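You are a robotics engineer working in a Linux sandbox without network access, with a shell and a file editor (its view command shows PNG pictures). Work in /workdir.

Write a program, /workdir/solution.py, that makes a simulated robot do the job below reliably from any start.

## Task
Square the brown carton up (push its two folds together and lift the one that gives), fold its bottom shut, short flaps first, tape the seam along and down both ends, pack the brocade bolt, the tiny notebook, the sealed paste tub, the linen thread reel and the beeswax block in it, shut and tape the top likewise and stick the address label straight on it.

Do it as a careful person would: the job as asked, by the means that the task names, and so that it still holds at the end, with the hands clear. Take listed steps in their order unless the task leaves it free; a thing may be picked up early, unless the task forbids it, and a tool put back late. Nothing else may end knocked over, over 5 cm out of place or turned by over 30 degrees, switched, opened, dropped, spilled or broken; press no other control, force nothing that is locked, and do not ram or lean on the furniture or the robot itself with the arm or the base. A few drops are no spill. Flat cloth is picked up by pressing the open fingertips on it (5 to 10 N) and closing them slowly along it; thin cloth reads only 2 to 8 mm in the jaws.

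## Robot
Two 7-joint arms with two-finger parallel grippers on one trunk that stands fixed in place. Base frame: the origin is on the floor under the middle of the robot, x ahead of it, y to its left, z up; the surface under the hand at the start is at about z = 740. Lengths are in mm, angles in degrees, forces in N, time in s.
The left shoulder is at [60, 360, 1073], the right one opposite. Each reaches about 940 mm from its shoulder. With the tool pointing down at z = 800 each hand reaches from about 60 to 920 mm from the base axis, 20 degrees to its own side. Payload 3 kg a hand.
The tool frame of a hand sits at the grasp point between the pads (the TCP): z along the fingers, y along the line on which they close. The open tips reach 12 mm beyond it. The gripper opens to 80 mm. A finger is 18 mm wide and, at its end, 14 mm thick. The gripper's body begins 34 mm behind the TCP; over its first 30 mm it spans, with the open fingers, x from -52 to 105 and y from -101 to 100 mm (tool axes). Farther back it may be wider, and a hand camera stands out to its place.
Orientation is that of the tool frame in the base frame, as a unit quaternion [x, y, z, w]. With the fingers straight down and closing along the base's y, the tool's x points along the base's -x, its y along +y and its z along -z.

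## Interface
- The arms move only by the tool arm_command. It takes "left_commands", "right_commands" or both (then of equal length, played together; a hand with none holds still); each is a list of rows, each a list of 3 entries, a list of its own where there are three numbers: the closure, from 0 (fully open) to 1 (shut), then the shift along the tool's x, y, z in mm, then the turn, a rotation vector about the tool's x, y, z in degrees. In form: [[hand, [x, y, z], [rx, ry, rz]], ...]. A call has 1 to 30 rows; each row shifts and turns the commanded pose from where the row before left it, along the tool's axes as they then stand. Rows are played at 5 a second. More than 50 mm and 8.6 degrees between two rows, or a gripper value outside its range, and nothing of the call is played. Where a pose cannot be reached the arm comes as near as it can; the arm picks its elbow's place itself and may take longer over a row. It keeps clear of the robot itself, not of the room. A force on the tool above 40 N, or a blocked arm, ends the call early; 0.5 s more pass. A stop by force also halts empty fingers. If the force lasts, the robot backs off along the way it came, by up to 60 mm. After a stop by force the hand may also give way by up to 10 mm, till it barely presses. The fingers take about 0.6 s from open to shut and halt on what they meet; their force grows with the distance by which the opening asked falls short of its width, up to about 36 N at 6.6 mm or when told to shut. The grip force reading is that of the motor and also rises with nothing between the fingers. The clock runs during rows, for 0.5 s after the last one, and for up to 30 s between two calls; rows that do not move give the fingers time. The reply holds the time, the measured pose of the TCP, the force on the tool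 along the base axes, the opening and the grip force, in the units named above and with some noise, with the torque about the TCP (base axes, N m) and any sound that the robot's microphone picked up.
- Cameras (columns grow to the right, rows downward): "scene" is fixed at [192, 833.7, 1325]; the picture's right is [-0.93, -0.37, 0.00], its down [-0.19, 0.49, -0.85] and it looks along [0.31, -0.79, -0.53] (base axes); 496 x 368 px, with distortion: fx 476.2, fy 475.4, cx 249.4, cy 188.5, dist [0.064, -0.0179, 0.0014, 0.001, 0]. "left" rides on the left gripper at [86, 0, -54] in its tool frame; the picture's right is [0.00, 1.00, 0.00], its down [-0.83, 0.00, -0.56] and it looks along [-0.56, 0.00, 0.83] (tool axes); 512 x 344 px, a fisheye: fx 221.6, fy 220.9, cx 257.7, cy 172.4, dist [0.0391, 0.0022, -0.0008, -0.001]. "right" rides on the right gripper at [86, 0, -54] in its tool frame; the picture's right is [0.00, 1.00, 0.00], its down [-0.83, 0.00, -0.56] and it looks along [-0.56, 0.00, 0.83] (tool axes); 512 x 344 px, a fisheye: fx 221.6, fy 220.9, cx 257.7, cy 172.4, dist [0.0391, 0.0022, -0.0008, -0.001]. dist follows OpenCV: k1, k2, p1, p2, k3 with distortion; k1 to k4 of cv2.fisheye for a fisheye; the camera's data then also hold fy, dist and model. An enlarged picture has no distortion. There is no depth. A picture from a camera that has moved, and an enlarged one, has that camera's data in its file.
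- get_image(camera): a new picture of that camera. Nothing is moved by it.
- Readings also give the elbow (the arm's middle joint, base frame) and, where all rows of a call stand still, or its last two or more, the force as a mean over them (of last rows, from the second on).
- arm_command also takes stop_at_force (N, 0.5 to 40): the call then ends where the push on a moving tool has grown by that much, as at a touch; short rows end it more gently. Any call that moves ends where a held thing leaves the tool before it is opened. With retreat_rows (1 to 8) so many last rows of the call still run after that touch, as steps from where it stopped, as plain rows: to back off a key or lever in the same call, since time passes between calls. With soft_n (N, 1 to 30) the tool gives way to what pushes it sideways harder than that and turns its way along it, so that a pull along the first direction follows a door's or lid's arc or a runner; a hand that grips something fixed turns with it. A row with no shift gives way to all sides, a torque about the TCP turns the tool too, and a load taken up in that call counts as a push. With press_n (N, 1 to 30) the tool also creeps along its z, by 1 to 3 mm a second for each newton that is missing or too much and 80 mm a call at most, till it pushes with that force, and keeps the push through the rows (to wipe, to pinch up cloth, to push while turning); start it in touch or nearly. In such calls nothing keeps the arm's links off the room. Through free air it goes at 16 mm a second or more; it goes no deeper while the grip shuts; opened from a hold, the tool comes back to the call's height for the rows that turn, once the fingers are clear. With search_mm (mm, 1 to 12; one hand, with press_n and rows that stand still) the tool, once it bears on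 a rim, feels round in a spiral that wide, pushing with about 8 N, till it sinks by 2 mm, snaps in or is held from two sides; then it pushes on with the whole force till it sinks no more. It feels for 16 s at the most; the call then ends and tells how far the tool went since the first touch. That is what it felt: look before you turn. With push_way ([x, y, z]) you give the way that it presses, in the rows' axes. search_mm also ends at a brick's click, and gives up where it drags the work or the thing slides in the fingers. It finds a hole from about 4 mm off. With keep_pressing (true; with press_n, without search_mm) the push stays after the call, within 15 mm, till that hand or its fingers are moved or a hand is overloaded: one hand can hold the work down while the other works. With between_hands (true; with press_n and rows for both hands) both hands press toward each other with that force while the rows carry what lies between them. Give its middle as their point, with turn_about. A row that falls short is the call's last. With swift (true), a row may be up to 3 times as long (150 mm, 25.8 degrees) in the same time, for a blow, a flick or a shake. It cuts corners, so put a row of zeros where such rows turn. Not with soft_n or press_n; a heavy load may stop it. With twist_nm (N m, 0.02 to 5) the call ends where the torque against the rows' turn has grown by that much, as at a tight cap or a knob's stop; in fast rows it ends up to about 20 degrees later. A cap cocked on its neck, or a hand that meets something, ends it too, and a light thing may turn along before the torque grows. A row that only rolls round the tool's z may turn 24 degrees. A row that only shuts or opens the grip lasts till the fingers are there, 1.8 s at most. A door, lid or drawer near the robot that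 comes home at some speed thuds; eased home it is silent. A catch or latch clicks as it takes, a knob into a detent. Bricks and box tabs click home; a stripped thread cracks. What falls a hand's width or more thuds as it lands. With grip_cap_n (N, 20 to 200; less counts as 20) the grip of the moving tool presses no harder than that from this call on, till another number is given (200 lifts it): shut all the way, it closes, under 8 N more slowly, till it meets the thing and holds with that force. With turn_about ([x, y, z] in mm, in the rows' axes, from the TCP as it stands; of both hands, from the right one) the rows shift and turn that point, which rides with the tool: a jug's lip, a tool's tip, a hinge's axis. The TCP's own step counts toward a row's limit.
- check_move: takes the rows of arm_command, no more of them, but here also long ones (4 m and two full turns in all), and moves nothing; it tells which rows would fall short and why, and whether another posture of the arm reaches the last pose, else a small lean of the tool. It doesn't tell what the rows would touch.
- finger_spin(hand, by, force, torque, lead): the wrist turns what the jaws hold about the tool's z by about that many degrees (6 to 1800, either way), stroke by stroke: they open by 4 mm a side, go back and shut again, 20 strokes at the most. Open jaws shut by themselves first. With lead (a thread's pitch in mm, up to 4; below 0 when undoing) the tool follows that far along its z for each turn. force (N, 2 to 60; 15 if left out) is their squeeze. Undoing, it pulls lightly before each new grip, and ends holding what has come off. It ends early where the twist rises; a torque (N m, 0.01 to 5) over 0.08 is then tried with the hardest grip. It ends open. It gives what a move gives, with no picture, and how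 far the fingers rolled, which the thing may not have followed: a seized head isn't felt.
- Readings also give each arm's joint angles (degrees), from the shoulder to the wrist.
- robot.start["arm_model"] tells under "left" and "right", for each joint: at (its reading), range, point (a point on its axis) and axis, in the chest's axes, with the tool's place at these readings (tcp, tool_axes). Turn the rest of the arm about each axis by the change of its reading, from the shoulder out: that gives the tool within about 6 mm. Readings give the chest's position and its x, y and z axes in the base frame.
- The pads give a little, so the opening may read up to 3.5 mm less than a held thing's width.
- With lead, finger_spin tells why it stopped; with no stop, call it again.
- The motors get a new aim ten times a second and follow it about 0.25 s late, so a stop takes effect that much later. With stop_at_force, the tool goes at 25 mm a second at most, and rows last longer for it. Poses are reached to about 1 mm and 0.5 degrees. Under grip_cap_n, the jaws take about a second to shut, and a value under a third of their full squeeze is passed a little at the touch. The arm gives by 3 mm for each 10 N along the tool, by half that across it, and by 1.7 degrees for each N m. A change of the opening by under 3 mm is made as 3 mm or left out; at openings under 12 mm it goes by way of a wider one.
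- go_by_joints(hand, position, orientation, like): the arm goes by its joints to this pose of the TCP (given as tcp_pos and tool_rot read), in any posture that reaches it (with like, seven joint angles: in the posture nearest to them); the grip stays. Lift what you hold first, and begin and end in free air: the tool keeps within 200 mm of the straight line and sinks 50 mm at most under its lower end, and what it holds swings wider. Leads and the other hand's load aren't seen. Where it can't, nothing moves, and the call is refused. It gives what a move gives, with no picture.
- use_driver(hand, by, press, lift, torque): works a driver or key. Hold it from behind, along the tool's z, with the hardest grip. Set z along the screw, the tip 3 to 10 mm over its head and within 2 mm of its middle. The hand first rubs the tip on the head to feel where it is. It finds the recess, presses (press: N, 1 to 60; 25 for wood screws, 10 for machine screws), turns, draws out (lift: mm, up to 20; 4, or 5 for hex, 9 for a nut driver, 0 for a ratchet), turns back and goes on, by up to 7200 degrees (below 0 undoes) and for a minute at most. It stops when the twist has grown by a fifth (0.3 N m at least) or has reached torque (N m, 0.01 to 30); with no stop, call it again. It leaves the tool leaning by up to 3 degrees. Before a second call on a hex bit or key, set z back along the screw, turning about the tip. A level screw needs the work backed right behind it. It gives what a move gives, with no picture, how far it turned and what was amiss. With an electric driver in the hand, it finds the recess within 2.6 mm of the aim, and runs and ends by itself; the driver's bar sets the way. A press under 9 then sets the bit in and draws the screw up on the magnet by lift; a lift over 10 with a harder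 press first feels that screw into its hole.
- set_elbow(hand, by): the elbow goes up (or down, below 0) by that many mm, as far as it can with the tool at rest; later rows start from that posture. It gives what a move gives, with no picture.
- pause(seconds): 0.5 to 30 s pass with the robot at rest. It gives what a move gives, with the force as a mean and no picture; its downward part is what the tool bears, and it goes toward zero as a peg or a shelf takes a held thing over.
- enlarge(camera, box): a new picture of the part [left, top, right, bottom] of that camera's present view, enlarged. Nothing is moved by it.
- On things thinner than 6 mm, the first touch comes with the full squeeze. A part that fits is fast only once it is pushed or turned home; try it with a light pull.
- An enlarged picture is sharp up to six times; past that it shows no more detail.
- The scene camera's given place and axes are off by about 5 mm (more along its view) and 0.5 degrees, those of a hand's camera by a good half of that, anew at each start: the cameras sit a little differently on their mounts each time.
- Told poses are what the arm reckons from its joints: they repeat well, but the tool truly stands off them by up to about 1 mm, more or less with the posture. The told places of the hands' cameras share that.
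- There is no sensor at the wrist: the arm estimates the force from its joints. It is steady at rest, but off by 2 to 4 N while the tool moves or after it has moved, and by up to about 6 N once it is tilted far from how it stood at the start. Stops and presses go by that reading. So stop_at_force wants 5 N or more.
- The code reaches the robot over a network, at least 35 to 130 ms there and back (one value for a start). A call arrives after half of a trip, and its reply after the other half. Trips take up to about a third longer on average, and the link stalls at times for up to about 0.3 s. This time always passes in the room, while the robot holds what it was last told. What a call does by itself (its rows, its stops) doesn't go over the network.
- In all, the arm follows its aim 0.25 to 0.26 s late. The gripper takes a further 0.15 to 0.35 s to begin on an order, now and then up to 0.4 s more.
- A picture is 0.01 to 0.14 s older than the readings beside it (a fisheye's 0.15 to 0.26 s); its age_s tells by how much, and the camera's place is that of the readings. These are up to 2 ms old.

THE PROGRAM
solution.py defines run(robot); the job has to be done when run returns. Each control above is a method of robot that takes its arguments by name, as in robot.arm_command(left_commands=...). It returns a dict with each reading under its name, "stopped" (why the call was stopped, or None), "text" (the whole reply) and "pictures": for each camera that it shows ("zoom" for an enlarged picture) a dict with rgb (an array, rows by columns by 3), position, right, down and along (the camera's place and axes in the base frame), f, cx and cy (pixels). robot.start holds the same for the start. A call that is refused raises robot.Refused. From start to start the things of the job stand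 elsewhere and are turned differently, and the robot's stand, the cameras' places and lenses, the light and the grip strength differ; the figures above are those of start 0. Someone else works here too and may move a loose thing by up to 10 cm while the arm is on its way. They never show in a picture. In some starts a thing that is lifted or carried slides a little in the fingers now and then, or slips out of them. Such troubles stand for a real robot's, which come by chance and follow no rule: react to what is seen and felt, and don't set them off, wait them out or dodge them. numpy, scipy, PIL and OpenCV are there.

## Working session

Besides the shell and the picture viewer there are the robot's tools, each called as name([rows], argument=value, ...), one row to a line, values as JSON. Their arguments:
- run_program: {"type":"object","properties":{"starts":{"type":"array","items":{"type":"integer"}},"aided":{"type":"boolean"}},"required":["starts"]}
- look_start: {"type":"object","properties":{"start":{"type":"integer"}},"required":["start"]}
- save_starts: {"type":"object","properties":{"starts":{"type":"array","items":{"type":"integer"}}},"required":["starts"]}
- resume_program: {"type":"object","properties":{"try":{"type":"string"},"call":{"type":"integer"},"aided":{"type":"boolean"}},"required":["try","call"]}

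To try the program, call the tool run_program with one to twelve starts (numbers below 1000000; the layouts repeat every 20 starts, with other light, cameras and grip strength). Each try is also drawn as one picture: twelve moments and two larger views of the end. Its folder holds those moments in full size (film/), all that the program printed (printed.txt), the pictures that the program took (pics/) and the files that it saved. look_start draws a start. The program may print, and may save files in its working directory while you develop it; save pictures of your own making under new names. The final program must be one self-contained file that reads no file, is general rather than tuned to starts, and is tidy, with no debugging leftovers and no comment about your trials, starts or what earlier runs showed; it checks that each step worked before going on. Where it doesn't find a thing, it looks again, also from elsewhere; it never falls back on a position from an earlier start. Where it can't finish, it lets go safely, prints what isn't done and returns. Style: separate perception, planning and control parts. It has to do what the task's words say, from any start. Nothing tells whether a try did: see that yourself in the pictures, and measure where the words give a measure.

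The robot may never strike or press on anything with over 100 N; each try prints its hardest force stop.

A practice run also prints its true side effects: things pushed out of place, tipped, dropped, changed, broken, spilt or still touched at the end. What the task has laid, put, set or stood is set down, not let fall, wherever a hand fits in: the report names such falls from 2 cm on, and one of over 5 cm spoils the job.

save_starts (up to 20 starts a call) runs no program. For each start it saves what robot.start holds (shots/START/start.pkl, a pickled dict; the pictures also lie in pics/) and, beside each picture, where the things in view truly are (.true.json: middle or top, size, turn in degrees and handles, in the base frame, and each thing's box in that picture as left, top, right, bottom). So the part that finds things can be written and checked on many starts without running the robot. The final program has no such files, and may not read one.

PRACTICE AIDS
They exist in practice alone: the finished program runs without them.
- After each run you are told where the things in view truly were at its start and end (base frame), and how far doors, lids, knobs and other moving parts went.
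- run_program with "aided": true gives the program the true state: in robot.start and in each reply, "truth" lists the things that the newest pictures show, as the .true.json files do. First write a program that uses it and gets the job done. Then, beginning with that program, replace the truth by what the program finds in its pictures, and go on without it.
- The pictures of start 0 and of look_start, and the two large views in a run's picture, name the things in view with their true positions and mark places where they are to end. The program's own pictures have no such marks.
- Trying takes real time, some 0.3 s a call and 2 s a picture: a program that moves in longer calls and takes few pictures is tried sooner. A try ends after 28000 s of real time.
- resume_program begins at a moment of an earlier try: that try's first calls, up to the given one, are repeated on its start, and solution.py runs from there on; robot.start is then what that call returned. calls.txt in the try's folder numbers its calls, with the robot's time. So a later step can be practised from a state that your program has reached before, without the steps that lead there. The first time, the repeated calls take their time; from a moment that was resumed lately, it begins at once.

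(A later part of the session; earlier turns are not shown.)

```bash
cd /workdir; cat src/a_geometry.py src/b_fitting.py
```

```text
"""Square up a flat carton, tape its bottom, pack five goods, tape its top and label it.

The file has four parts:
  geometry    vectors, rotations and poses (4 x 4 matrices; mm and degrees)
  perception  shape models of the things, fitted to the edges in the hand cameras' pictures
  planning    where the carton is to stand, and the hand poses of each step
  control     arm motions, and the steps of the job with their checks
"""
import math
from dataclasses import dataclass, replace
from functools import lru_cache, partial

import cv2
import numpy as np
from scipy.ndimage import median_filter, minimum_filter1d
from scipy.spatial.transform import Rotation

# =============================================================================
# Geometry
# =============================================================================


def vec(*values):
    return np.array(values, float)


def norm(v):
    return float(np.linalg.norm(v))


def unit(v):
    v = np.asarray(v, float)
    return v / (np.linalg.norm(v, axis=-1, keepdims=True) + 1e-12)


def sind(angle):
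    return math.sin(math.radians(angle))


def cosd(angle):
    return math.cos(math.radians(angle))


def wrap(angle, middle=0.0, period=360.0):
    """The equivalent angle that is nearest to `middle`."""
    return (angle - middle + period / 2) % period - period / 2 + middle


def rx(angle):
    c, s = cosd(angle), sind(angle)
    return np.array([[1, 0, 0], [0, c, -s], [0, s, c]])


def ry(angle):
    c, s = cosd(angle), sind(angle)
    return np.array([[c, 0, s], [0, 1, 0], [-s, 0, c]])


def rz(angle):
    c, s = cosd(angle), sind(angle)
    return np.array([[c, -s, 0], [s, c, 0], [0, 0, 1]])


def from_rotvec(degrees):
    return Rotation.from_rotvec(np.radians(degrees)).as_matrix()


def to_rotvec(rotation):
    return np.degrees(Rotation.from_matrix(rotation).as_rotvec())


def axes(z, x=None, y=None):
    """The rotation with this z axis, and with its x (or y) axis as near as can be to the given one."""
    z = unit(z)
    if x is None:
        x = np.cross(y, z)
    x = unit(np.asarray(x, float) - z * np.dot(x, z))
    return np.column_stack([x, np.cross(z, x), z])


def pose(position=(0, 0, 0), rotation=None):
    matrix = np.eye(4)
    matrix[:3, 3] = position
    if rotation is not None:
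        matrix[:3, :3] = rotation
    return matrix


def turned(rotation):
    return pose(rotation=rotation)


def inverse(matrix):
    back = matrix[:3, :3].T
    return pose(-back @ matrix[:3, 3], back)


def apply(matrix, points):
    return np.asarray(points, float) @ matrix[:3, :3].T + matrix[:3, 3]


def raised(matrix, height):
    return pose((0, 0, height)) @ matrix


def yaw_of(matrix):
    return math.degrees(math.atan2(matrix[1, 0], matrix[0, 0]))


def put(frame, position, rotation, point=(0, 0, 0)):
    """The pose that has its own `point` at `position` and this rotation, both given in `frame`."""
    return frame @ pose(np.asarray(position, float) - rotation @ np.asarray(point, float), rotation)


def blend(first, second, share):
    turn = to_rotvec(first[:3, :3].T @ second[:3, :3])
    return pose(first[:3, 3] + (second[:3, 3] - first[:3, 3]) * share,
                first[:3, :3] @ from_rotvec(turn * share))


def gap(first, second):
    """Distance and angle between two poses."""
    return norm(second[:3, 3] - first[:3, 3]), norm(to_rotvec(first[:3, :3].T @ second[:3, :3]))


class Trouble(Exception):
    """A step did not go as it should."""


# =============================================================================
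# Perception: pictures, solid shapes, and fitting the one to the other
# =============================================================================

TABLE_Z = 740.0
TABLE_GREEN = vec(0.98, 1.11, 0.91)     # the table top's colour at unit brightness


class View:
    """A picture together with the camera that took it."""

    def __init__(self, picture, trim=None, gains=None):
        given = np.column_stack([picture["right"], picture["down"], picture["along"]])
        self.told = pose(picture["position"], Rotation.from_matrix(given).as_matrix())
        self.pose = self.told if trim is None else self.told @ trim
        self.focal = vec(picture["f"], picture.get("fy", picture["f"]))
        self.centre = vec(picture["cx"], picture["cy"])
        self.fisheye = picture["dist"] if picture.get("model") == "fisheye" else None
        self.rgb = np.asarray(picture["rgb"], np.float32)
        if gains is not None:
            self.rgb = self.rgb * np.float32(gains)
        self.smooth = cv2.GaussianBlur(self.rgb, (0, 0), 0.6)

    def project(self, points, camera=None):
        local = apply(inverse(self.pose if camera is None else camera), points)
        if self.fisheye is None:
            return local[..., :2] / np.maximum(local[..., 2:], 1.0) * self.focal + self.centre
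        radius = np.hypot(local[..., 0], local[..., 1]) + 1e-9
        angle = np.arctan2(radius, local[..., 2])
        k, square = self.fisheye, angle * angle
        bent = angle * (1 + square * (k[0] + square * (k[1] + square * (k[2] + square * k[3]))))
        return local[..., :2] * (bent / radius)[..., None] * self.focal + self.centre

    def shows(self, pixels):
        """Whether these pixels lie in the picture and clear of the camera's own hand."""
        rows, columns = self.rgb.shape[:2]
        u, v = pixels[..., 0], pixels[..., 1]
        inside = (u > 3) & (u < columns - 4) & (v > 3) & (v < rows - 4)
        if self.fisheye is None:
            return inside
        a, b = np.moveaxis((pixels - self.centre) / self.focal, -1, 0)
        return inside & (b < 0.26) & (np.hypot(a, b) < 1.1)

    def colours(self, pixels):
        """Colours at an array of pixels with two leading dimensions."""
        return cv2.remap(self.smooth, np.float32(pixels), None, cv2.INTER_LINEAR,
                         borderMode=cv2.BORDER_REPLICATE)


def brownness(rgb):
    """About 0.02 on the table, 0.15 on the boards and 0.22 on the carton, in light and in shade."""
    return (rgb[..., 0] - rgb[..., 2]) / (rgb.sum(-1) + 12)


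def greenness(rgb):
    return (rgb[..., 1] - rgb[..., 0]) / (rgb.sum(-1) + 12)


def likeness(rgb, green, brown, green_spread, brown_spread):
    """From 0 to 1: how near the colours are to this greenness and brownness."""
    return np.exp(-((greenness(rgb) - green) / green_spread) ** 2 - ((brownness(rgb) - brown) / brown_spread) ** 2)


def step_strength(before, after):
    """How strongly two colours differ, whatever the light; hue counts more than brightness."""
    change = (after - before) / ((after + before).mean(-1, keepdims=True) / 2 + 25)
    bright = change.mean(-1, keepdims=True)
    return np.sqrt(bright[..., 0] ** 2 + 3 * ((change - bright) ** 2).sum(-1))


class Prism:
    """A convex solid: a counter-clockwise outline, drawn out along z."""

    def __init__(self, outline, bottom, top, spacing=8.0):
        outline = np.asarray(outline, float)
        side = np.roll(outline, -1, 0) - outline
        outward = unit(np.column_stack([side[:, 1], -side[:, 0]]))
        count = len(outline)
        self.normals = np.vstack([np.column_stack([outward, np.zeros(count)]), [[0, 0, -1], [0, 0, 1]]])
        self.offsets = np.concatenate([(outward * outline).sum(1), [-bottom, top]])
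        points, tangents, faces = [], [], []
        for i in range(count):
            here, there = outline[i], outline[(i + 1) % count]
            for start, end, pair in ((vec(*here, bottom), vec(*there, bottom), (i, count)),
                                     (vec(*here, top), vec(*there, top), (i, count + 1)),
                                     (vec(*here, bottom), vec(*here, top), (i, (i - 1) % count))):
                length = norm(end - start)
                steps = round(length / spacing) if length < 4 else max(1, round(length / spacing))
                for k in range(steps):
                    points.append(start + (end - start) * (k + 0.5) / steps)
                    tangents.append((end - start) / length)
                    faces.append(pair)
        self.points, self.tangents, self.faces = np.array(points), np.array(tangents), np.array(faces)
        self.sharp = (self.normals[self.faces[:, 0]] * self.normals[self.faces[:, 1]]).sum(1) < 0.6

    def edges_seen(self, eye):
        """Which edge points lie on the outline or on a sharp edge that faces the eye."""
        front = (self.normals @ eye > self.offsets)[self.faces]
        return (front[:, 0] != front[:, 1]) | (front[:, 0] & self.sharp)

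    def cast(self, eye, rays):
        """Distance to the solid along each ray (inf for a miss) and the normal met there."""
        slope = rays @ self.normals.T
        reach = (self.offsets - self.normals @ eye) / np.where(np.abs(slope) < 1e-9, 1e-9, slope)
        enter = np.where(slope < -1e-9, reach, -np.inf)
        leave = np.where(slope < -1e-9, np.inf, reach).min(1)
        first = enter.max(1)
        return np.where((first < leave) & (first > 0), first, np.inf), self.normals[enter.argmax(1)]


@lru_cache(maxsize=None)
def block(x0, x1, y0, y1, z0, z1, spacing=8.0):
    return Prism([(x0, y0), (x1, y0), (x1, y1), (x0, y1)], z0, z1, spacing)


@lru_cache(maxsize=None)
def drum(radius, z0, z1, spacing=8.0):
    angles = np.linspace(0, 2 * np.pi, 32, endpoint=False)
    return Prism(np.column_stack([np.cos(angles), np.sin(angles)]) * radius * 1.003, z0, z1, spacing)


def cast(parts, eye, targets):
    """Distance and surface normal where the rays from the eye to the targets first meet a part."""
    rays = unit(targets - eye)
    nearest, normal = np.full(len(rays), np.inf), np.zeros_like(rays)
    for shape, frame in parts:
        distance, local = shape.cast(apply(inverse(frame), eye), rays @ frame[:3, :3])
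        nearer = distance < nearest
        nearest[nearer], normal[nearer] = distance[nearer], local[nearer] @ frame[:3, :3].T
    return nearest, normal


class Edges:
    """The points on a model's edges that a view should show. A model is a list of (shape, frame)."""

    def __init__(self, view, parts, hiding=()):
        self.view = view
        eye = view.pose[:3, 3]
        seen = [shape.edges_seen(apply(inverse(frame), eye)) for shape, frame in parts]
        self.part = np.concatenate([np.full(mask.sum(), i) for i, mask in enumerate(seen)])
        self.local = np.vstack([shape.points[mask] for (shape, _), mask in zip(parts, seen)])
        tangent = np.vstack([shape.tangents[mask] @ frame[:3, :3].T
                             for (shape, frame), mask in zip(parts, seen)])
        points = self.points(parts)
        distance = np.linalg.norm(points - eye, axis=1)
        across = np.cross(tangent, unit(points - eye))
        steep = np.linalg.norm(across, axis=1) > 0.25
        across = unit(across) * (distance / view.focal[0])[:, None]
        probes = np.vstack([points + across * pixels for pixels in (-3, -0.3, 0.3, 3)])
        depth, normal = cast(parts, eye, probes)
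        depth, normal = depth.reshape(4, -1), normal.reshape(4, -1, 3)
        hit = np.isfinite(depth)
        depth = np.minimum(depth, 1e4)

        def differ(i, j, step):
            return ((normal[i] * normal[j]).sum(1) < 0.9) | (np.abs(depth[i] - depth[j]) > step)

        outer = (hit[0] == hit[1]) & (hit[2] == hit[3]) & (hit[1] != hit[2])
        inner = hit.all(0) & differ(1, 2, 8) & differ(0, 3, 40)
        unhidden = np.minimum(depth[1], depth[2]) > distance - 3
        if hiding:
            unhidden &= cast(hiding, eye, points)[0] > distance - 3
        pixels = view.project(points)
        keep = (outer | inner) & steep & unhidden & view.shows(pixels)
        across = np.where(hit[2][:, None], -across, across)
        along = unit(view.project(points + tangent) - pixels)
        sideways = np.column_stack([-along[:, 1], along[:, 0]])
        sideways *= np.sign(((view.project(points + across) - pixels) * sideways).sum(1))[:, None]
        self.part, self.local, self.outer = self.part[keep], self.local[keep], outer[keep]
        self.outward = sideways[keep]

    def points(self, parts):
        frames = np.array([frame for _, frame in parts])[self.part]
        return np.einsum("nij,nj->ni", frames[:, :3, :3], self.local) + frames[:, :3, 3]

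    def search(self, pixels, reach, brown=False):
        """Offset (px, outward) and strength of the picture's nearest clear edge at each point."""
        if not len(pixels):
            return np.zeros(0), np.zeros(0)
        steps = np.arange(-reach - 1.5, reach + 1.6, 0.5)
        line = pixels[:, None] + self.outward[:, None] * steps[:, None]
        along = self.outward[:, None, ::-1] * vec(-1, 1)
        colour = sum(self.view.colours(line + along * k) for k in (-1.5, 0, 1.5)) / 3
        strength = step_strength(colour[:, :-4], colour[:, 4:])
        if brown:
            fall = brownness(colour[:, :-4]) - brownness(colour[:, 4:])
            strength = np.where(self.outer[:, None], strength * np.clip(0.3 + fall / 0.06, 0, 1), strength)
        low, mid, high = strength[:, :-2], strength[:, 1:-1], strength[:, 2:]
        offset = steps[3:-3]
        merit = np.where((mid >= low) & (mid > high), np.minimum(mid, 0.6) ** 0.7, 0)
        merit = merit * np.exp(-0.7 * (offset / reach) ** 2)
        best = np.arange(len(pixels)), merit.argmax(1)
        bend = np.minimum(low[best] - 2 * mid[best] + high[best], -1e-6)
        fine = np.clip(0.25 * (low[best] - high[best]) / bend, -0.25, 0.25)
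        return offset[best[1]] + fine, np.where(merit[best] > 0, mid[best], 0)


@dataclass
class Fit:
    values: np.ndarray
    support: float      # share of the model's outline that the pictures bear out
    count: int          # number of outline points in view


def fit(views, model, start, spread, reaches=(7, 5, 3, 2, 2), hiding=(), brown=False, cameras=None):
    """Move the model's values from `start` until its edges lie on those of the pictures.

    `model(values)` gives the parts, `spread` says how far each value is expected to be off, and
    `cameras(values)`, if given, yields a camera pose for each view, so that those are fitted too.
    """
    start, spread = np.asarray(start, float), np.asarray(spread, float)
    values, free = start.copy(), np.flatnonzero(spread > 0)
    support, count = 0.0, 0

    def pixels_of(edges, trial):
        parts = model(trial)
        poses = cameras(trial) if cameras else [None] * len(edges)
        return [e.view.project(e.points(parts), camera) for e, camera in zip(edges, poses)]

    for reach in reaches:
        parts = model(values)
        edges = [Edges(view, parts, hiding) for view in views]
        pixels = pixels_of(edges, values)
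        found = [e.search(p, reach, brown) for e, p in zip(edges, pixels)]
        offset, strength = (np.concatenate(column) for column in zip(*found))
        outer = np.concatenate([e.outer for e in edges])
        if outer.sum() < 8:
            return Fit(values, 0.0, int(outer.sum()))
        outward, flat = np.vstack([e.outward for e in edges]), np.vstack(pixels)
        slopes = np.zeros((len(offset), len(free)))
        for column, i in enumerate(free):
            trial = values.copy()
            trial[i] += 0.05
            slopes[:, column] = ((np.vstack(pixels_of(edges, trial)) - flat) * outward).sum(1) / 0.05
        trust = np.clip((strength - 0.03) / 0.15, 0, 1) * np.where(outer, 1.0, 0.35)
        stiffness, step = 4.0 / spread[free] ** 2, np.zeros(len(free))
        for scale in np.geomspace(reach, max(0.5, reach / 4), 6):
            weight = trust / (1 + ((offset - slopes @ step) / scale) ** 2) ** 2
            step = np.linalg.solve(slopes.T @ (slopes * weight[:, None]) + np.diag(stiffness),
                                   slopes.T @ (weight * offset) + stiffness * (start - values)[free])
        values[free] += step
        borne_out = (np.abs(offset - slopes @ step) < 1.0) & (strength > 0.08)
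        support, count = float(borne_out[outer].mean()), int(outer.sum())
    return Fit(values, support, count)


class TopView:
    """A level plane seen straight from above, each cell from the view that shows it best."""

    def __init__(self, views, height, middle=(650, 0), reach=(480, 720), cell=3.0):
        self.cell, self.corner = cell, vec(*middle[:2]) - reach
        x, y = np.meshgrid(*(self.corner[i] + np.arange(0, 2 * reach[i], cell) for i in (0, 1)), indexing="ij")
        self.points = np.stack([x, y, np.full_like(x, height)], -1)
        self.rgb, best = np.zeros(self.points.shape, np.float32), np.zeros(x.shape)
        for view in views:
            pixels = view.project(self.points)
            away = view.pose[:3, 3] - self.points
            detail = view.shows(pixels) * away[..., 2] * view.focal[0] ** 2 / np.linalg.norm(away, axis=-1) ** 3
            better = detail > best
            self.rgb[better], best[better] = view.colours(pixels)[better], detail[better]
        self.seen = best > 0

    def value_at(self, layer, points):
        index = np.rint((np.asarray(points)[..., :2] - self.corner) / self.cell).astype(int)
        return layer[np.clip(index[..., 0], 0, layer.shape[0] - 1), np.clip(index[..., 1], 0, layer.shape[1] - 1)]

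    def morph(self, layer, operation, radius):
        size = 2 * round(radius / self.cell) + 1
        return cv2.morphologyEx(np.float32(layer), operation, cv2.getStructuringElement(cv2.MORPH_ELLIPSE, (size, size)))

    def edge_directions(self):
        """The clearness of the edge at each cell, times the cosine and sine of twice its direction."""
        light = cv2.GaussianBlur(self.rgb.mean(-1), (0, 0), 2)[..., None] + 25
        whole = cv2.erode(np.uint8(self.seen), np.ones((3, 3), np.uint8))[..., None]
        dx, dy = (2 * np.gradient(self.rgb, axis=i) / light * whole for i in (0, 1))
        dx, dy = (2 * d - 1.5 * d.mean(-1, keepdims=True) for d in (dx, dy))
        cosine, sine = (dx * dx - dy * dy).sum(-1), 2 * (dx * dy).sum(-1)
        scale = np.hypot(cosine, sine) + 0.01
        return np.float32(cosine / scale), np.float32(sine / scale)

    def scan(self, feature, outline, radius, yaws, band=9.0, count=1):
        """The (x, y, yaw, score) at which a shape fits best, from 0 to about 1.

        Half of the score is for `feature` being higher inside the outline than around it, half for
        edges along it. `outline(x, y)` is the signed distance from the shape, within `radius` of its origin.
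        """
        cells = math.ceil((radius + band) / self.cell)
        x, y = np.mgrid[-cells:cells + 1, -cells:cells + 1] * self.cell
        seen = np.float32(self.seen)
        known = np.float32(feature) * seen
        cosine, sine = self.edge_directions()

        def correlate(layer, kernel):
            return cv2.filter2D(layer, -1, np.float32(kernel), borderType=cv2.BORDER_CONSTANT)

        def mean(region):
            share = correlate(seen, region / region.sum())
            return np.where(share > 0.6, correlate(known, region / region.sum()) / np.maximum(share, 0.6), np.nan)

        scores = []
        for yaw in yaws:
            distance = outline(x * cosd(yaw) + y * sind(yaw), y * cosd(yaw) - x * sind(yaw))
            contrast = mean((distance < 0) & (distance > -2 * band)) - mean((distance > 0) & (distance < band))
            rim = np.clip(1 - np.abs(distance) / (1.2 * self.cell), 0, 1)
            twice = 2 * np.arctan2(*np.gradient(distance)[::-1])
            edges = (correlate(cosine, rim * np.cos(twice)) + correlate(sine, rim * np.sin(twice))) / rim.sum()
            scores.append((contrast + edges) / 2)
        scores = np.nan_to_num(np.array(scores), nan=-1.0)
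        best, found = scores.max(0), []
        for _ in range(count):
            i, j = np.unravel_index(best.argmax(), best.shape)
            found.append((*self.points[i, j, :2], yaws[scores[:, i, j].argmax()], float(best[i, j])))
            best[np.linalg.norm(self.points - self.points[i, j], axis=-1) < min(radius, 40)] = -1.0
        return found


def oblong(half_x, half_y, x0=0.0, y0=0.0):
    return lambda x, y: np.maximum(np.abs(x - x0) - half_x, np.abs(y - y0) - half_y)


def disc(radius, x0=0.0, y0=0.0):
    return lambda x, y: np.hypot(x - x0, y - y0) - radius


def colour_gains(view):
    """Factors for red, green and blue that give the table its usual colour and a brightness of 100."""
    top = TopView([view], TABLE_Z, cell=6.0)
    colours = top.rgb[top.seen]
    green = greenness(colours)
    table = np.median(colours[green > np.percentile(green, 92) - 0.025], 0)
    return 100 * TABLE_GREEN / table
```

```bash
cd /workdir; cat src/c_things.py src/d_carton.py
```

```text
# =============================================================================
# Perception: the things of the job
# =============================================================================

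HALF_LENGTH, HALF_WIDTH, HALF_HEIGHT = 110.0, 75.0, 50.5    # the carton inside
BOARD, FLAP = 3.0, 75.0                                     # its card's thickness, its flaps' length
LONG_HINGE, SHORT_HINGE = 51.5, 47.5                        # the flaps' hinges, from the walls' middle


def card_like(rgb):
    return likeness(rgb, -0.1, 0.225, 0.045, 0.055)


def carton_parts(frame, shear, bottom, top):
    """The carton's walls and flaps. `frame` is at its middle, x along its length, z toward its top.

    `shear` is the angle between the wall at -y and the end walls. `bottom` and `top` each hold the
    angles, inward from straight, of the flaps at -y, +x, +y and -x.
    """
    run = vec(cosd(shear), sind(shear), 0) * HALF_WIDTH
    length = vec(HALF_LENGTH, 0, 0)
    parts = []
    for i, (middle, yaw) in enumerate(((-run, 0), (length, shear), (run, 180), (-length, shear + 180))):
        half, hinge = (HALF_WIDTH, SHORT_HINGE) if i % 2 else (HALF_LENGTH, LONG_HINGE)
        wall = frame @ pose(middle, rz(yaw))
        parts.append((block(-half, half, -BOARD, 0, -HALF_HEIGHT, HALF_HEIGHT), wall))
        flap = block(BOARD - half, half - BOARD, -BOARD / 2, BOARD / 2, 0, FLAP)
        parts.append((flap, wall @ pose((0, -BOARD / 2, hinge), rx(-top[i]))))
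        parts.append((flap, wall @ pose((0, -BOARD / 2, -hinge), ry(180) @ rx(-bottom[i]))))
    return parts


def lying_carton(values):
    """The carton as a tube on its front wall, from that wall's x, y and yaw and the shear angle."""
    x, y, yaw, shear = values[:4]
    middle = pose((x, y, TABLE_Z), rz(yaw)) @ pose((HALF_WIDTH * cosd(shear), 0, BOARD + HALF_WIDTH * sind(shear)))
    return carton_parts(middle @ turned(rx(90)), shear, np.zeros(4), np.zeros(4))


def find_flat_carton(views):
    """Fit of lying_carton to the flat carton, wherever it lies, or None."""
    top = TopView(views, TABLE_Z + 8, cell=4.0)
    x, y, yaw, score = top.scan(card_like(top.rgb), oblong(185, 125, 75), 290, np.arange(-150, -29, 3), 16, 1)[0]
    if score < 0.3:
        return None
    return fit(views, lying_carton, (x, y, yaw, 2), (20, 20, 10, 0), (8, 5, 3, 2), brown=True)


def trim_cameras(views, hands, carton):
    """Where each hand's camera truly sits on its mount, from several views of the flat carton."""
    names = sorted(set(hands))

    def trims(values):
        return {name: pose(values[4 + 6 * i:7 + 6 * i], from_rotvec(values[7 + 6 * i:10 + 6 * i]))
                for i, name in enumerate(names)}

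    def cameras(values):
        trim = trims(values)
        return [view.told @ trim[hand] for view, hand in zip(views, hands)]

    found = fit(views, lying_carton, [*carton] + [0] * 6 * len(names),
                [20, 20, 10, 0] + [3, 3, 3, 0.4, 0.4, 0.4] * len(names), (8, 5, 3, 2, 2, 1.5),
                brown=True, cameras=cameras)
    return trims(found.values), replace(found, values=found.values[:4])


BOARD_Z = TABLE_Z + 6                   # top of the boards that the goods and the gun lie on
GUN_Z = 775.0                           # middle of the gun as it lies
LABEL_Z = 821.0                         # the label on its feeder
LABEL_HALF = (50.0, 38.0)
GUN_SHAPES = ((block(-153, -23, -29, -7, -15, 15), pose()),
              (drum(53.5, -24, 24), pose((35, 9, 0))),
              (drum(12, -26, 26), pose((141, -50.5, 0))))


def level(x, y, z, yaw):
    return pose((x, y, z), rz(yaw))


def gun_parts(frame):
    return [(shape, frame @ place) for shape, place in GUN_SHAPES]


def find_gun(views, middle=(650, -330), reach=(400, 380)):
    """The frame of the tape gun as it lies (x from its handle to its roller), or None."""
    top = TopView(views, GUN_Z + 20, middle, reach)
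    core, handle = disc(37, 35, 9), oblong(65, 11, -88, -18)
    red = np.clip((-greenness(top.rgb) - 0.22) * 10, 0, 1)
    x, y, yaw, score = top.scan(red, lambda a, b: np.minimum(core(a, b), handle(a, b)), 160,
                                   np.arange(-180, 180, 4), count=1)[0]
    found = fit(views, lambda v: gun_parts(level(*v)), (x, y, GUN_Z, yaw), (10, 10, 0, 6), (6, 4, 3, 2, 2))
    return level(*found.values) if score > 0.25 and found.support > 0.4 else None


def label_parts(frame):
    return [(block(-LABEL_HALF[0], LABEL_HALF[0], -LABEL_HALF[1], LABEL_HALF[1], -0.2, 0.2, 5.0), frame)]


def whiteness(rgb):
    return np.log(rgb.min(-1) + 10)


def find_label(views, near, reach=170):
    """The frame of the label (x along its length) in the plane of the frame `near`, or None."""
    height, yaw = near[2, 3], yaw_of(near)
    top = TopView(views, height, near[:2, 3], (reach, reach), 2.0)
    x, y, yaw, score = top.scan(whiteness(top.rgb), oblong(*LABEL_HALF), 64, yaw + np.arange(-45, 46, 3), 6, 1)[0]
    found = fit(views, lambda v: label_parts(level(*v)), (x, y, height, yaw), (8, 8, 0, 5), (5, 3, 2, 2))
    return level(*found.values) if score > 0.3 and found.support > 0.6 else None


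@dataclass(frozen=True)
class Good:
    name: str
    size: tuple         # along its x (the longer side), y and z, as it lies
    shape: Prism        # the part of it that has a clear outline from above
    look: object        # colours -> values that are about 1 on this good's top and 0 around it

    @property
    def round(self):
        return self.size[0] == self.size[1]

    def parts(self, frame):
        return [(self.shape, frame)]


def bolt_like(rgb):
    return np.clip(-np.log(rgb[..., 2] / 100 + 0.05) - 0.4, 0, 1) * (brownness(rgb) > -0.03)


def notebook_like(rgb):
    return np.clip(-brownness(rgb) / 0.12 - 0.2, 0, 1)


def tub_like(rgb):
    return np.clip(np.log(rgb[..., 1] / 100 + 0.1), -0.3, 0.8) * (brownness(rgb) < 0.11) + np.clip(
        (greenness(rgb) - 0.08) * 10, 0, 1)


def reel_like(rgb):
    return np.clip(np.log(rgb[..., 0] / 100 + 0.1) + 1, 0, 2) * likeness(rgb, -0.09, 0.21, 0.1, 0.11)


def wax_like(rgb):
    return np.clip((brownness(rgb) - 0.25) * 10, 0, 1) * (greenness(rgb) > -0.22)


BOLT = Good("brocade bolt", (150, 46, 24), block(-73, 73, -21.5, 21.5, -7, 7, 4.0), bolt_like)
NOTEBOOK = Good("tiny notebook", (78, 54, 18), block(-38.5, 38.5, -26.5, 26.5, -9, 9, 4.0), notebook_like)
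TUB = Good("sealed paste tub", (48, 48, 38), drum(19.5, 18.5, 19, 3.0), tub_like)
REEL = Good("linen thread reel", (36, 36, 38), drum(18, 17.5, 19, 3.0), reel_like)
WAX = Good("beeswax block", (50, 34, 20), block(-24.5, 24.5, -16.5, 16.5, -9.5, 9.5, 4.0), wax_like)


def find_good(views, good, middle, reach, others=()):
    """The frame at the middle of a good that lies within `reach` of `middle`, or None."""
    length, width, height = good.size
    top = TopView(views, BOARD_Z + height, middle, reach, 2.0)
    outline = disc(length / 2) if good.round else oblong(length / 2, width / 2)
    yaws = [0] if good.round else np.arange(-90, 90, 4)
    feature = top.morph(good.look(top.rgb) * top.seen, cv2.MORPH_CLOSE, 0 if good is REEL else 13)
    feature = top.morph(feature, cv2.MORPH_TOPHAT, width / 2 + 12)
    best, merit = None, 0.0
    for x, y, yaw, score in top.scan(feature, outline, math.hypot(length, width) / 2, yaws, 7, 5):
        if score < 0.3 or any(norm(other[:2, 3] - (x, y)) < 28 for other in others):
            continue
        found = fit(views, lambda v: good.parts(level(*v)), (x, y, BOARD_Z + height / 2, yaw),
                    (6, 6, 0, 0 if good.round else 8), (5, 4, 3, 2, 2))
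        good.__dict__.setdefault('log',[]).append((round(score,2),round(found.support,2)))
        if found.support > 0.55 and score * found.support ** 2 > merit:
            best, merit = level(*found.values), score * found.support ** 2
    return best


@dataclass
class Table:
    front: float        # x of its front edge
    across: np.ndarray  # values of y, and for each the x at which the leaflet or the wall begins
    back: np.ndarray

    def open_to(self, y):
        return np.interp(y, self.across, self.back)


def find_table(views):
    top = TopView(views, TABLE_Z, (700, 0), (540, 480))
    green = top.morph(top.seen & (greenness(top.rgb) > 0.027), cv2.MORPH_OPEN, 10) > 0
    if green.any(0).mean() < 0.6:
        return None
    x, y = top.points[:, 0, 0], top.points[0, :, 1]
    front = float(np.percentile(x[green.argmax(0)][green.any(0)], 30))
    back = np.where(green, x[:, None], 0).max(0)
    back = np.where(back > front + 380, back, x[-1])
    return Table(front, y, minimum_filter1d(median_filter(back, 15), 15))


GOODS_BOARD_HALF = (170.0, 110.0)


def find_goods_board(views):
    """The frame on top of the goods' board, with x along its length, or None."""
    top = TopView(views, BOARD_Z, (650, 350), (420, 360), 4.0)
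    wood = np.clip((0.02 - greenness(top.rgb)) * 14, 0, 1) * (1 - card_like(top.rgb))
    x, y, yaw, score = top.scan(wood, oblong(*GOODS_BOARD_HALF), 205, np.arange(-90, 90, 3), 12)[0]
    half_x, half_y = GOODS_BOARD_HALF
    found = fit(views, lambda v: [(block(-half_x, half_x, -half_y, half_y, -6, 0), level(*v))],
                (x, y, BOARD_Z, yaw), (10, 10, 0, 5), (5, 3, 2), brown=True)
    return level(*found.values) if score > 0.25 else None


# =============================================================================
# Perception: following the carton through its states
# =============================================================================

HAND_SHAPES = (block(-33, 33, -103, 103, -108, -32), drum(55, -330, -108), block(-11, 11, -56, 56, -34, 14),
               block(20, 112, -18, 18, -100, -44))
SHUT = 90.0
BOTTOM_UP, ON_END, UPRIGHT = 126.5, HALF_LENGTH + BOARD, 52.5    # height of the carton's middle
LONG_FLAPS, SHORT_FLAPS = [4, 6], [5, 7]                        # their places among a standing carton's values


def standing_carton(middle, values):
    """The carton on its top flaps, on an end wall or on its bottom, by the height of its `middle`.

    The values are x, y, yaw, the shear angle, and the angles of the upper (on end: the far) flaps.
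    """
    x, y, yaw, shear = values[:4]
    frame = level(x, y, TABLE_Z + middle, yaw) @ turned(ry(90 if middle == ON_END else 0))
    return carton_parts(frame, shear, np.full(4, SHUT if middle == UPRIGHT else 0.0), values[4:8])


def evidence(views, parts, hiding, only=None):
    """How much the pictures speak for the model's edges (or for those of the parts `only`)."""
    total = 0.0
    for view in views:
        edges = Edges(view, parts, hiding)
        offset, strength = edges.search(view.project(edges.points(parts)), 4, brown=True)
        vote = np.minimum(strength / 0.15, 1) * np.exp(-(offset / 2.5) ** 2) - np.where(edges.outer, 0.5, 0.3)
        total += vote.sum() if only is None else vote[np.isin(edges.part, only)].sum()
    return total


def likely_places(views, model, values, hiding, count=3):
    """The model's values, shifted and turned to where its outline best parts card from surroundings."""
    shifts = np.mgrid[-132:133:6, -132:133:6, 0:1].reshape(3, -1).T
    cards = [cv2.GaussianBlur(card_like(view.smooth), (0, 0), 1.5) for view in views]
    ranked = []
    for turn in range(-36, 37, 6):
        trial = np.array(values, float)
        trial[2] += turn
        parts, score = model(trial), np.zeros(len(shifts))
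        for view, card in zip(views, cards):
            edges = Edges(view, parts, hiding)
            points, outward = edges.points(parts)[edges.outer][::2], edges.outward[edges.outer][::2]
            if len(points):
                pixels = view.project(points + shifts[:, None])
                inside, outside = (cv2.remap(card, np.float32(pixels + outward * k), None, cv2.INTER_LINEAR)
                                   for k in (-4, 4))
                score += ((inside - outside) * view.shows(pixels)).sum(1)
        trial[:2] += shifts[score.argmax(), :2]
        ranked.append((score.max(), trial))
    return [trial for _, trial in sorted(ranked, key=lambda item: -item[0])[:count]]


def follow_carton(views, model, guess, loose, hiding=(), enough=0.7):
    """Fit the carton, beginning at `guess` and searching around it if it is not there.

    `loose` maps the index of each angle that is not known well to the values it may have.
    """
    spread = np.zeros(len(guess))
    spread[:4] = 15, 15, 8, 0.5 if len(guess) > 4 and guess[3] > 85 else 3
    spread[4:] = 3
    spread[list(loose)] = 10

    def settle(values):
        values = fit(views, model, values, spread, (9, 6, 4), hiding, brown=True).values
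        for index, angles in loose.items():
            trials = [np.concatenate([values[:index], [angle], values[index + 1:]]) for angle in angles]
            only = None if index == 3 else [3 * (index - 4) + 1]
            values = max(trials, key=lambda trial: evidence(views, model(trial), hiding, only))
        return fit(views, model, values, spread, (6, 4, 3, 2, 2), hiding, brown=True)

    best = settle(guess)
    if best.support < enough:
        best = max([best] + [settle(place) for place in likely_places(views, model, guess, hiding)],
                   key=lambda found: found.support * min(found.count, best.count + 1))
    return best
```

```bash
cd /workdir; cat src/e_poses.py src/f_site.py
```

```text
# =============================================================================
# Planning: the hand poses of each step
#
# A "site" is a frame on the table under the carton's middle, with x along the
# seam (away from the robot). `side` is +1 for the left hand, -1 for the right.
# =============================================================================

HANDS = {"left": 1, "right": -1}
TIP = (0, 0, 12)                        # the fingers' end in the tool frame
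FRONT_TIP, BACK_TIP = (9, 0, 12), (-9, 0, 12)       # its edges toward the camera and away from it
CAMERA = vec(86, 0, -54)
CAMERA_TILT = 34.1

RIM, LID = 49.5, 52.0                   # its walls' edge and its shut flaps' face, above its middle
OUTER_LENGTH, OUTER_WIDTH = HALF_LENGTH + BOARD, HALF_WIDTH + BOARD


def down(bearing):
    """Fingers straight down, the camera standing out toward this bearing."""
    return rz(bearing) @ np.diag([1.0, -1.0, -1.0])


def both(hand_pose, *steps):
    """Ways for the two hands from hand_pose(side, *step)."""
    return {hand: [hand_pose(side, *step) for step in steps] for hand, side in HANDS.items()}


def looking(target, distance, direction, bearing, above=12):
    """The pose whose camera sees the target along `direction`, `above` degrees over the picture's middle."""
    rotation = axes(direction, x=(cosd(bearing), sind(bearing), 0)) @ ry(CAMERA_TILT - above)
    return pose(target - unit(direction) * distance - rotation @ CAMERA, rotation)


def survey_pose(side, x=400):
    return pose((x, side * 215, 1190), ry(6) @ down(180))


def trimming_poses(side, target):
    """Views from three sides, which tell a camera's own offsets from the carton's place."""
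    return [looking(target, 310, (forward, -side * inward, -1), side * bearing)
            for forward, inward, bearing in ((0.45, 0.2, 169), (0.15, 0.2, 90), (-0.1, 0.1, 17))]


def watching(side, site, bearing=90, height=110):
    """A view of the carton from the hand's own side; at `bearing` 90 the camera is outside, at 180 near."""
    target = apply(site, (0, 0, height))
    eye = apply(site, (-150 * sind(bearing - 90), side * (215 + 45 * cosd(bearing - 90)), 430))
    if bearing == 90:
        return looking(target, norm(target - eye), target - eye, yaw_of(site) + side * 90)
    rotation = rz(yaw_of(site)) @ rx(-side * 12) @ down(side * bearing)
    return pose(eye - rotation @ CAMERA, rotation)


# Squaring up. `flat` lies under the front wall's middle, with x toward the fold that lifts.

def lifting_fold(angle):
    return vec(HALF_LENGTH + 2 * HALF_WIDTH * cosd(angle) + BOARD * sind(angle), 0,
               BOARD + 2 * HALF_WIDTH * sind(angle) - BOARD * cosd(angle))


def on_low_fold(flat, push, height=1.5):
    """The shut left fingers against the fold that stays down, backing the carton."""
    return put(flat, (-HALF_LENGTH + push, 0, height + 3), down(180), (-9, 0, 9))


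def off_rising_wall(flat, angle):
    """The same, but giving way to the end wall once that has risen as far as the hand."""
    corner = vec(43, 0, 54.5)
    shift = ry(-max(0, angle - 49)) @ corner - corner
    return on_low_fold(flat, shift[0], 1.5 + shift[2])


def on_lifting_fold(flat, angle, push, height=2.5):
    """The shut right fingers against the fold that lifts, pushing toward the other one."""
    fold = lifting_fold(angle)
    point = fold - push * unit(fold + vec(HALF_LENGTH, 0, 0)) + vec(0, 0, height)
    return put(flat, point, ry(-3) @ down(0), (-9, 0, 9))


def over_lifting_fold(flat, angle, push, height):
    """The open right hand with one finger behind the lifted fold and the other on the upper wall."""
    point = (lifting_fold(angle)[0] - push, 0, 2 * BOARD + 2 * HALF_WIDTH * sind(angle) + height)
    return put(flat, point, ry(12) @ down(-90), (0, -40, -5))


# Rolling the carton a quarter turn between the two hands. The frames have x toward the robot's right.

@dataclass(frozen=True)
class Roll:
    half: float         # from the carton's middle to the walls that are squeezed
    heights: tuple      # of its middle, before and after
    lift: float
    grip: tuple         # y and z of the fingers from its middle, before the roll
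    twist: float        # of the hands about the squeeze, before the roll

    def carton(self, start, end, share, lift=0.0):
        height = self.heights[0] + (self.heights[1] - self.heights[0]) * share + lift
        return blend(start, end, share) @ pose((0, 0, height), rx(-90 * share))

    def hand(self, side, carton, push, rise=0.0):
        rotation = rx(self.twist) @ ry(-75 * side) @ down(0 if side > 0 else 180)
        return raised(put(carton, (-side * (self.half - push), *self.grip), rotation, FRONT_TIP), rise)


STAND_UP = Roll(OUTER_LENGTH, (OUTER_WIDTH, BOTTOM_UP - 1), 75, (-20, 47), 35)
TIP_OVER = Roll(OUTER_WIDTH, (BOTTOM_UP + 0.5, ON_END), 65, (-45, 20), 40)
SET_UPRIGHT = Roll(OUTER_WIDTH, (ON_END, UPRIGHT + 2), 60, (-28, 45), 80)


def crosswise(site):
    return site @ turned(rz(-90))


def on_standing_flap(site, height):
    """The right hand on the long flap at -y of the carton that stands bottom up."""
    return put(site, (0, -HALF_WIDTH - BOARD / 2, BOTTOM_UP + RIM + 58 + height), down(0))


# Folding. Heights count from the walls' upper edge, or from the shut flaps' face.

def at_short_flap(side, site, middle, x, height):
    """The open left hand at the far end, the right at the near end; the inner finger does the work."""
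    return put(site, (side * x, side * 10, middle + RIM + height), down(90 * side), TIP)


def at_long_flap(side, site, middle, y, height, back=0):
    return put(site, (0, side * y, middle + RIM + height), rx(-20 * side) @ down(90 * side), (-9, 0, 12 - back))


def at_long_flap_edge(side, site, middle, angle, push):
    """The fingers' backs against the free edge of a long flap that stands `angle` outward."""
    return at_long_flap(side, site, middle, HALF_WIDTH + 76 * sind(angle) - push, 1.5 + 76 * cosd(angle), 12)


def spreading(side, site, angle, radius=56, rise=0):
    """The shut fingers on the inner face of a top flap that stands `angle` outward."""
    point = (0, side * (HALF_WIDTH + radius * sind(angle)), UPRIGHT + LONG_HINGE - 0.5 + radius * cosd(angle) + rise)
    lean = np.interp(angle, (60, 160), (12, 26))
    return put(site, point, rx(-lean * side) @ down(90 * side), (np.interp(angle, (90, 110), (9, -9)), 0, 12))


FOLDING_ARC = ((85, 62), (62, 54), (52, 48), (44, 34), (40, 13))


def astride(site, middle, height, y=40):
    """The open left hand across the seam at the near end, its left finger at `y`."""
    return put(site, (-75, y, middle + LID + height), down(180), (0, 40, 12))


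def on_right_flap(site, middle, y, height):
    return put(site, (80, -y, middle + LID + height), rx(25) @ down(0), (0, -12, 12))


def beside_seam(site, middle, height):
    """The left hand on the left flap, leaning out of the gun's way."""
    return put(site, (0, 58, middle + LID + height), rx(-40) @ down(90), FRONT_TIP)


# Taping.

GUN_GRIP = pose((-36, -18, 12), down(180))      # the right hand in the gun's frame
ROLLER = vec(141, -50.5, 0)
FAR_PITCH, NEAR_PITCH, CUT_PITCHES = 25, -60, (-52, -47, -43, -40, -37)
TAIL = 56                                       # how far the tape is to reach down each end


def taping(site, middle, x, height, pitch, y=0):
    """The gun's frame, its roller's middle at x and `height`, its handle leaning `pitch` toward +x."""
    rotation = np.column_stack([(-sind(pitch), 0, -cosd(pitch)), (cosd(pitch), 0, -sind(pitch)), (0, -1, 0)])
    return put(site, (x, y, middle + LID + height), rotation, ROLLER)


def viewing_gun(gun):
    return looking(apply(gun, (-25, -45, 10)), 300, (0.25, 0, -1), yaw_of(gun) + 180, 14)


# The label: taken by the corner that stands off its feeder, and laid on the right flap.

LABEL_ON_GUN = pose((-10, -153.7, LABEL_Z - GUN_Z))
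LABEL_PINCH = vec(-41, -32.5, 0)
LABEL_ON_LID = pose((0, -HALF_WIDTH / 2, UPRIGHT + LID))


def on_label(label, slope, height=0, back=0, roll=0):
    """The right hand at the label's corner, pointing along its y and `slope` downward."""
    rotation = ry(-roll) @ axes((0, cosd(slope), -sind(slope)), y=(0, 0, 1))
    return put(label, LABEL_PINCH + (0, 0, height), rotation, (0, 0, 6 + back))


def pressing_label(label, x, y, height):
    return put(label, (x, y, height), rx(-12) @ down(90), FRONT_TIP)


# Packing. The hand fits into the carton only lengthwise; crosswise it stays above the rim.

@dataclass(frozen=True)
class Stowage:
    good: Good
    release: np.ndarray     # the left hand in the site's frame
    depth: float            # of the fingertips below the good's top
    turns: tuple            # the turns of the grip about the good that will do
    offset: float = 0.0     # of the grip from the good's middle
    tilt: float = 0.0

    def grips(self, frame):
        """Each pose of the hand on the good at `frame`, with the good's width between the fingers."""
        grip = pose((self.offset, 0, self.good.size[2] / 2 + TIP[2] - self.depth), ry(self.tilt) @ down(180))
        return [(frame @ turned(rz(turn)) @ grip, self.good.size[0 if turn % 180 == 90 else 1])
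                for turn in self.turns]


FLOOR = 6.5
OVER_RIM = UPRIGHT + LONG_HINGE - 0.5 - 34      # TCP height at which the hand's body meets the rim
ALL_ROUND = tuple(range(0, 360, 30))
STOWAGES = (Stowage(BOLT, pose((48, -17, OVER_RIM + 3), down(180)), 11, (0, 180), offset=56, tilt=17),
            Stowage(NOTEBOOK, pose((8, -16, OVER_RIM + 2), down(180)), 9, (0, 180)),
            Stowage(TUB, pose((0, 44, FLOOR + 37), rx(15) @ down(90)), 14, ALL_ROUND, tilt=15),
            Stowage(WAX, pose((8, -16, OVER_RIM + 4), down(180)), 12, (0, 90, 180, 270)),
            Stowage(REEL, pose((0, 44, FLOOR + 75), down(90)), 14, ALL_ROUND))


# =============================================================================
# Planning: where the carton is to stand, and how to take each good
# =============================================================================

HAND_HULL = np.array(
    [(x, y, z) for x in (-26, 26) for y in (-101, -50, 0, 50, 101) for z in (-34, -108)]
    + [(x, y, z) for x, z in ((96, -47), (108, -65), (-52, -44), (-52, -80)) for y in (-16, 16)]
    + [(50 * cosd(a), 50 * sind(a), z) for a in range(0, 360, 60) for z in (-150, -200, -250)])
GUN_HULL = np.array([(x, y, z) for z in (-29, 29) for x, y in (
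    (-153, -29), (-153, -7), (-19, 9), (-3, 47), (35, 63), (73, 47), (89, 9), (153, -50))])


@dataclass
class Room:
    """What stands around the carton."""
    table: Table
    goods_board: np.ndarray
    gun: np.ndarray

    def clearance(self, points):
        """The least distance of the points from the leaflet, the boards, their loads and the robot's column."""
        x, y, z = points[:, 0], points[:, 1], points[:, 2] - TABLE_Z
        least = np.minimum((self.table.open_to(y) - x) * cosd(24) + z * sind(24), np.hypot(x, y) - 55)
        half_x, half_y = GOODS_BOARD_HALF
        for frame, solids in ((self.goods_board, ((oblong(half_x, half_y), 6), (oblong(half_x - 18, half_y - 18), 44))),
                              (self.gun, ((oblong(170, 145, 1, -75.5), 6), (oblong(65, 11, -88, -18), 50),
                                          (oblong(35, 26, 120, -36), 64), (disc(54, 35, 9), 64),
                                          (oblong(72, 59, 12, -154), 82)))):
            local = apply(inverse(frame), points)
            for outline, top in solids:
                beside, above = outline(local[:, 0], local[:, 1]), z - top
                inside = np.minimum(np.maximum(beside, above), 0)
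                least = np.minimum(least, np.hypot(np.maximum(beside, 0), np.maximum(above, 0)) + inside)
        return float(least.min())


FOOTPRINT = np.array([(OUTER_LENGTH * a, OUTER_WIDTH * b, 0) for a in np.linspace(-1, 1, 9)
                      for b in np.linspace(-1, 1, 5) if abs(a) == 1 or abs(b) == 1])


def swept_points():
    """Groups of points, in the site's frame, that the carton, the hands and the gun will pass."""
    site = pose()
    rolls = [roll.hand(side, roll.carton(crosswise(site), crosswise(site), share), push, rise)
             for roll in (TIP_OVER, SET_UPRIGHT) for side in (1, -1) for share in (0, 1)
             for push, rise in ((4, 0), (-28, 0), (-50, 20))]
    guns = [taping(site, UPRIGHT, x, -TAIL, pitch)
            for x, pitch in ((135, FAR_PITCH), (-130, NEAR_PITCH), (-140, CUT_PITCHES[-1]))]
    label = on_label(LABEL_ON_LID, 5, 18)
    return (FOOTPRINT, np.vstack([apply(hand, HAND_HULL) for hand in rolls]), apply(label, HAND_HULL),
            np.vstack([apply(gun, GUN_HULL) for gun in guns] + [apply(gun @ GUN_GRIP, HAND_HULL) for gun in guns]))


def off_open_carton(site, hand):
    """How far the low parts of a hand stay from the upright carton with its long flaps spread."""
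    points = apply(inverse(site) @ hand, HAND_HULL)
    points = points[points[:, 2] < UPRIGHT + LONG_HINGE + 40]
    return oblong(OUTER_LENGTH, OUTER_WIDTH + FLAP)(points[:, 0], points[:, 1]).min()


def choose_grip(stow, frame, site):
    """The (hand, width, clearance) that keeps clear of the carton, suits the wrist and turns least."""
    def cost(option):
        hand, _, clearance = option
        bearing = wrap(yaw_of(hand), 100)
        return (max(0, 25 - clearance) * 10 + max(0, abs(bearing - 100) - 135) * 20
                + abs(bearing - wrap(yaw_of(site @ stow.release), 100)))

    return min(((hand, width, off_open_carton(site, hand)) for hand, width in stow.grips(frame)), key=cost)


def choose_site(room, goods):
    """The site where both arms reach all they must and there is the most room."""
    groups = swept_points()

    def cost(site):
        x, y = site[:2, 3]
        gaps = [room.clearance(apply(site, points)) for points in groups]
        gaps += [choose_grip(stow, goods[stow.good.name], site)[2] for stow in STOWAGES if stow.good.name in goods]
        return (((x - 510) / 25) ** 2 + ((y - 80) / 25) ** 2 + (max(0, room.table.front + 135 - x) / 8) ** 2
                + sum((max(0, 20 - gap) / 3) ** 2 for gap in gaps))

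    nearest = max(440, room.table.front + 100)
    return min((level(x, y, TABLE_Z, np.interp(x, (440, 480, 525, 580), (4, 0, 0, -10)))
                for x in np.arange(nearest, max(601, nearest + 1), 8)
                for y in np.arange(np.interp(x, (440, 490, 540, 600), (45, 0, -30, 40)), 171, 8)), key=cost)


def choose_stand(room, site):
    """Where the carton is first stood, crosswise, before it is turned onto its site."""
    def cost(stand):
        shift = norm(stand[:2, 3] - site[:2, 3])
        return shift / 10 + max(0, 20 - room.clearance(apply(stand, FOOTPRINT)))

    return min((level(site[0, 3], site[1, 3] + dy, TABLE_Z, -90) for dy in range(-100, 101, 10)), key=cost)
```

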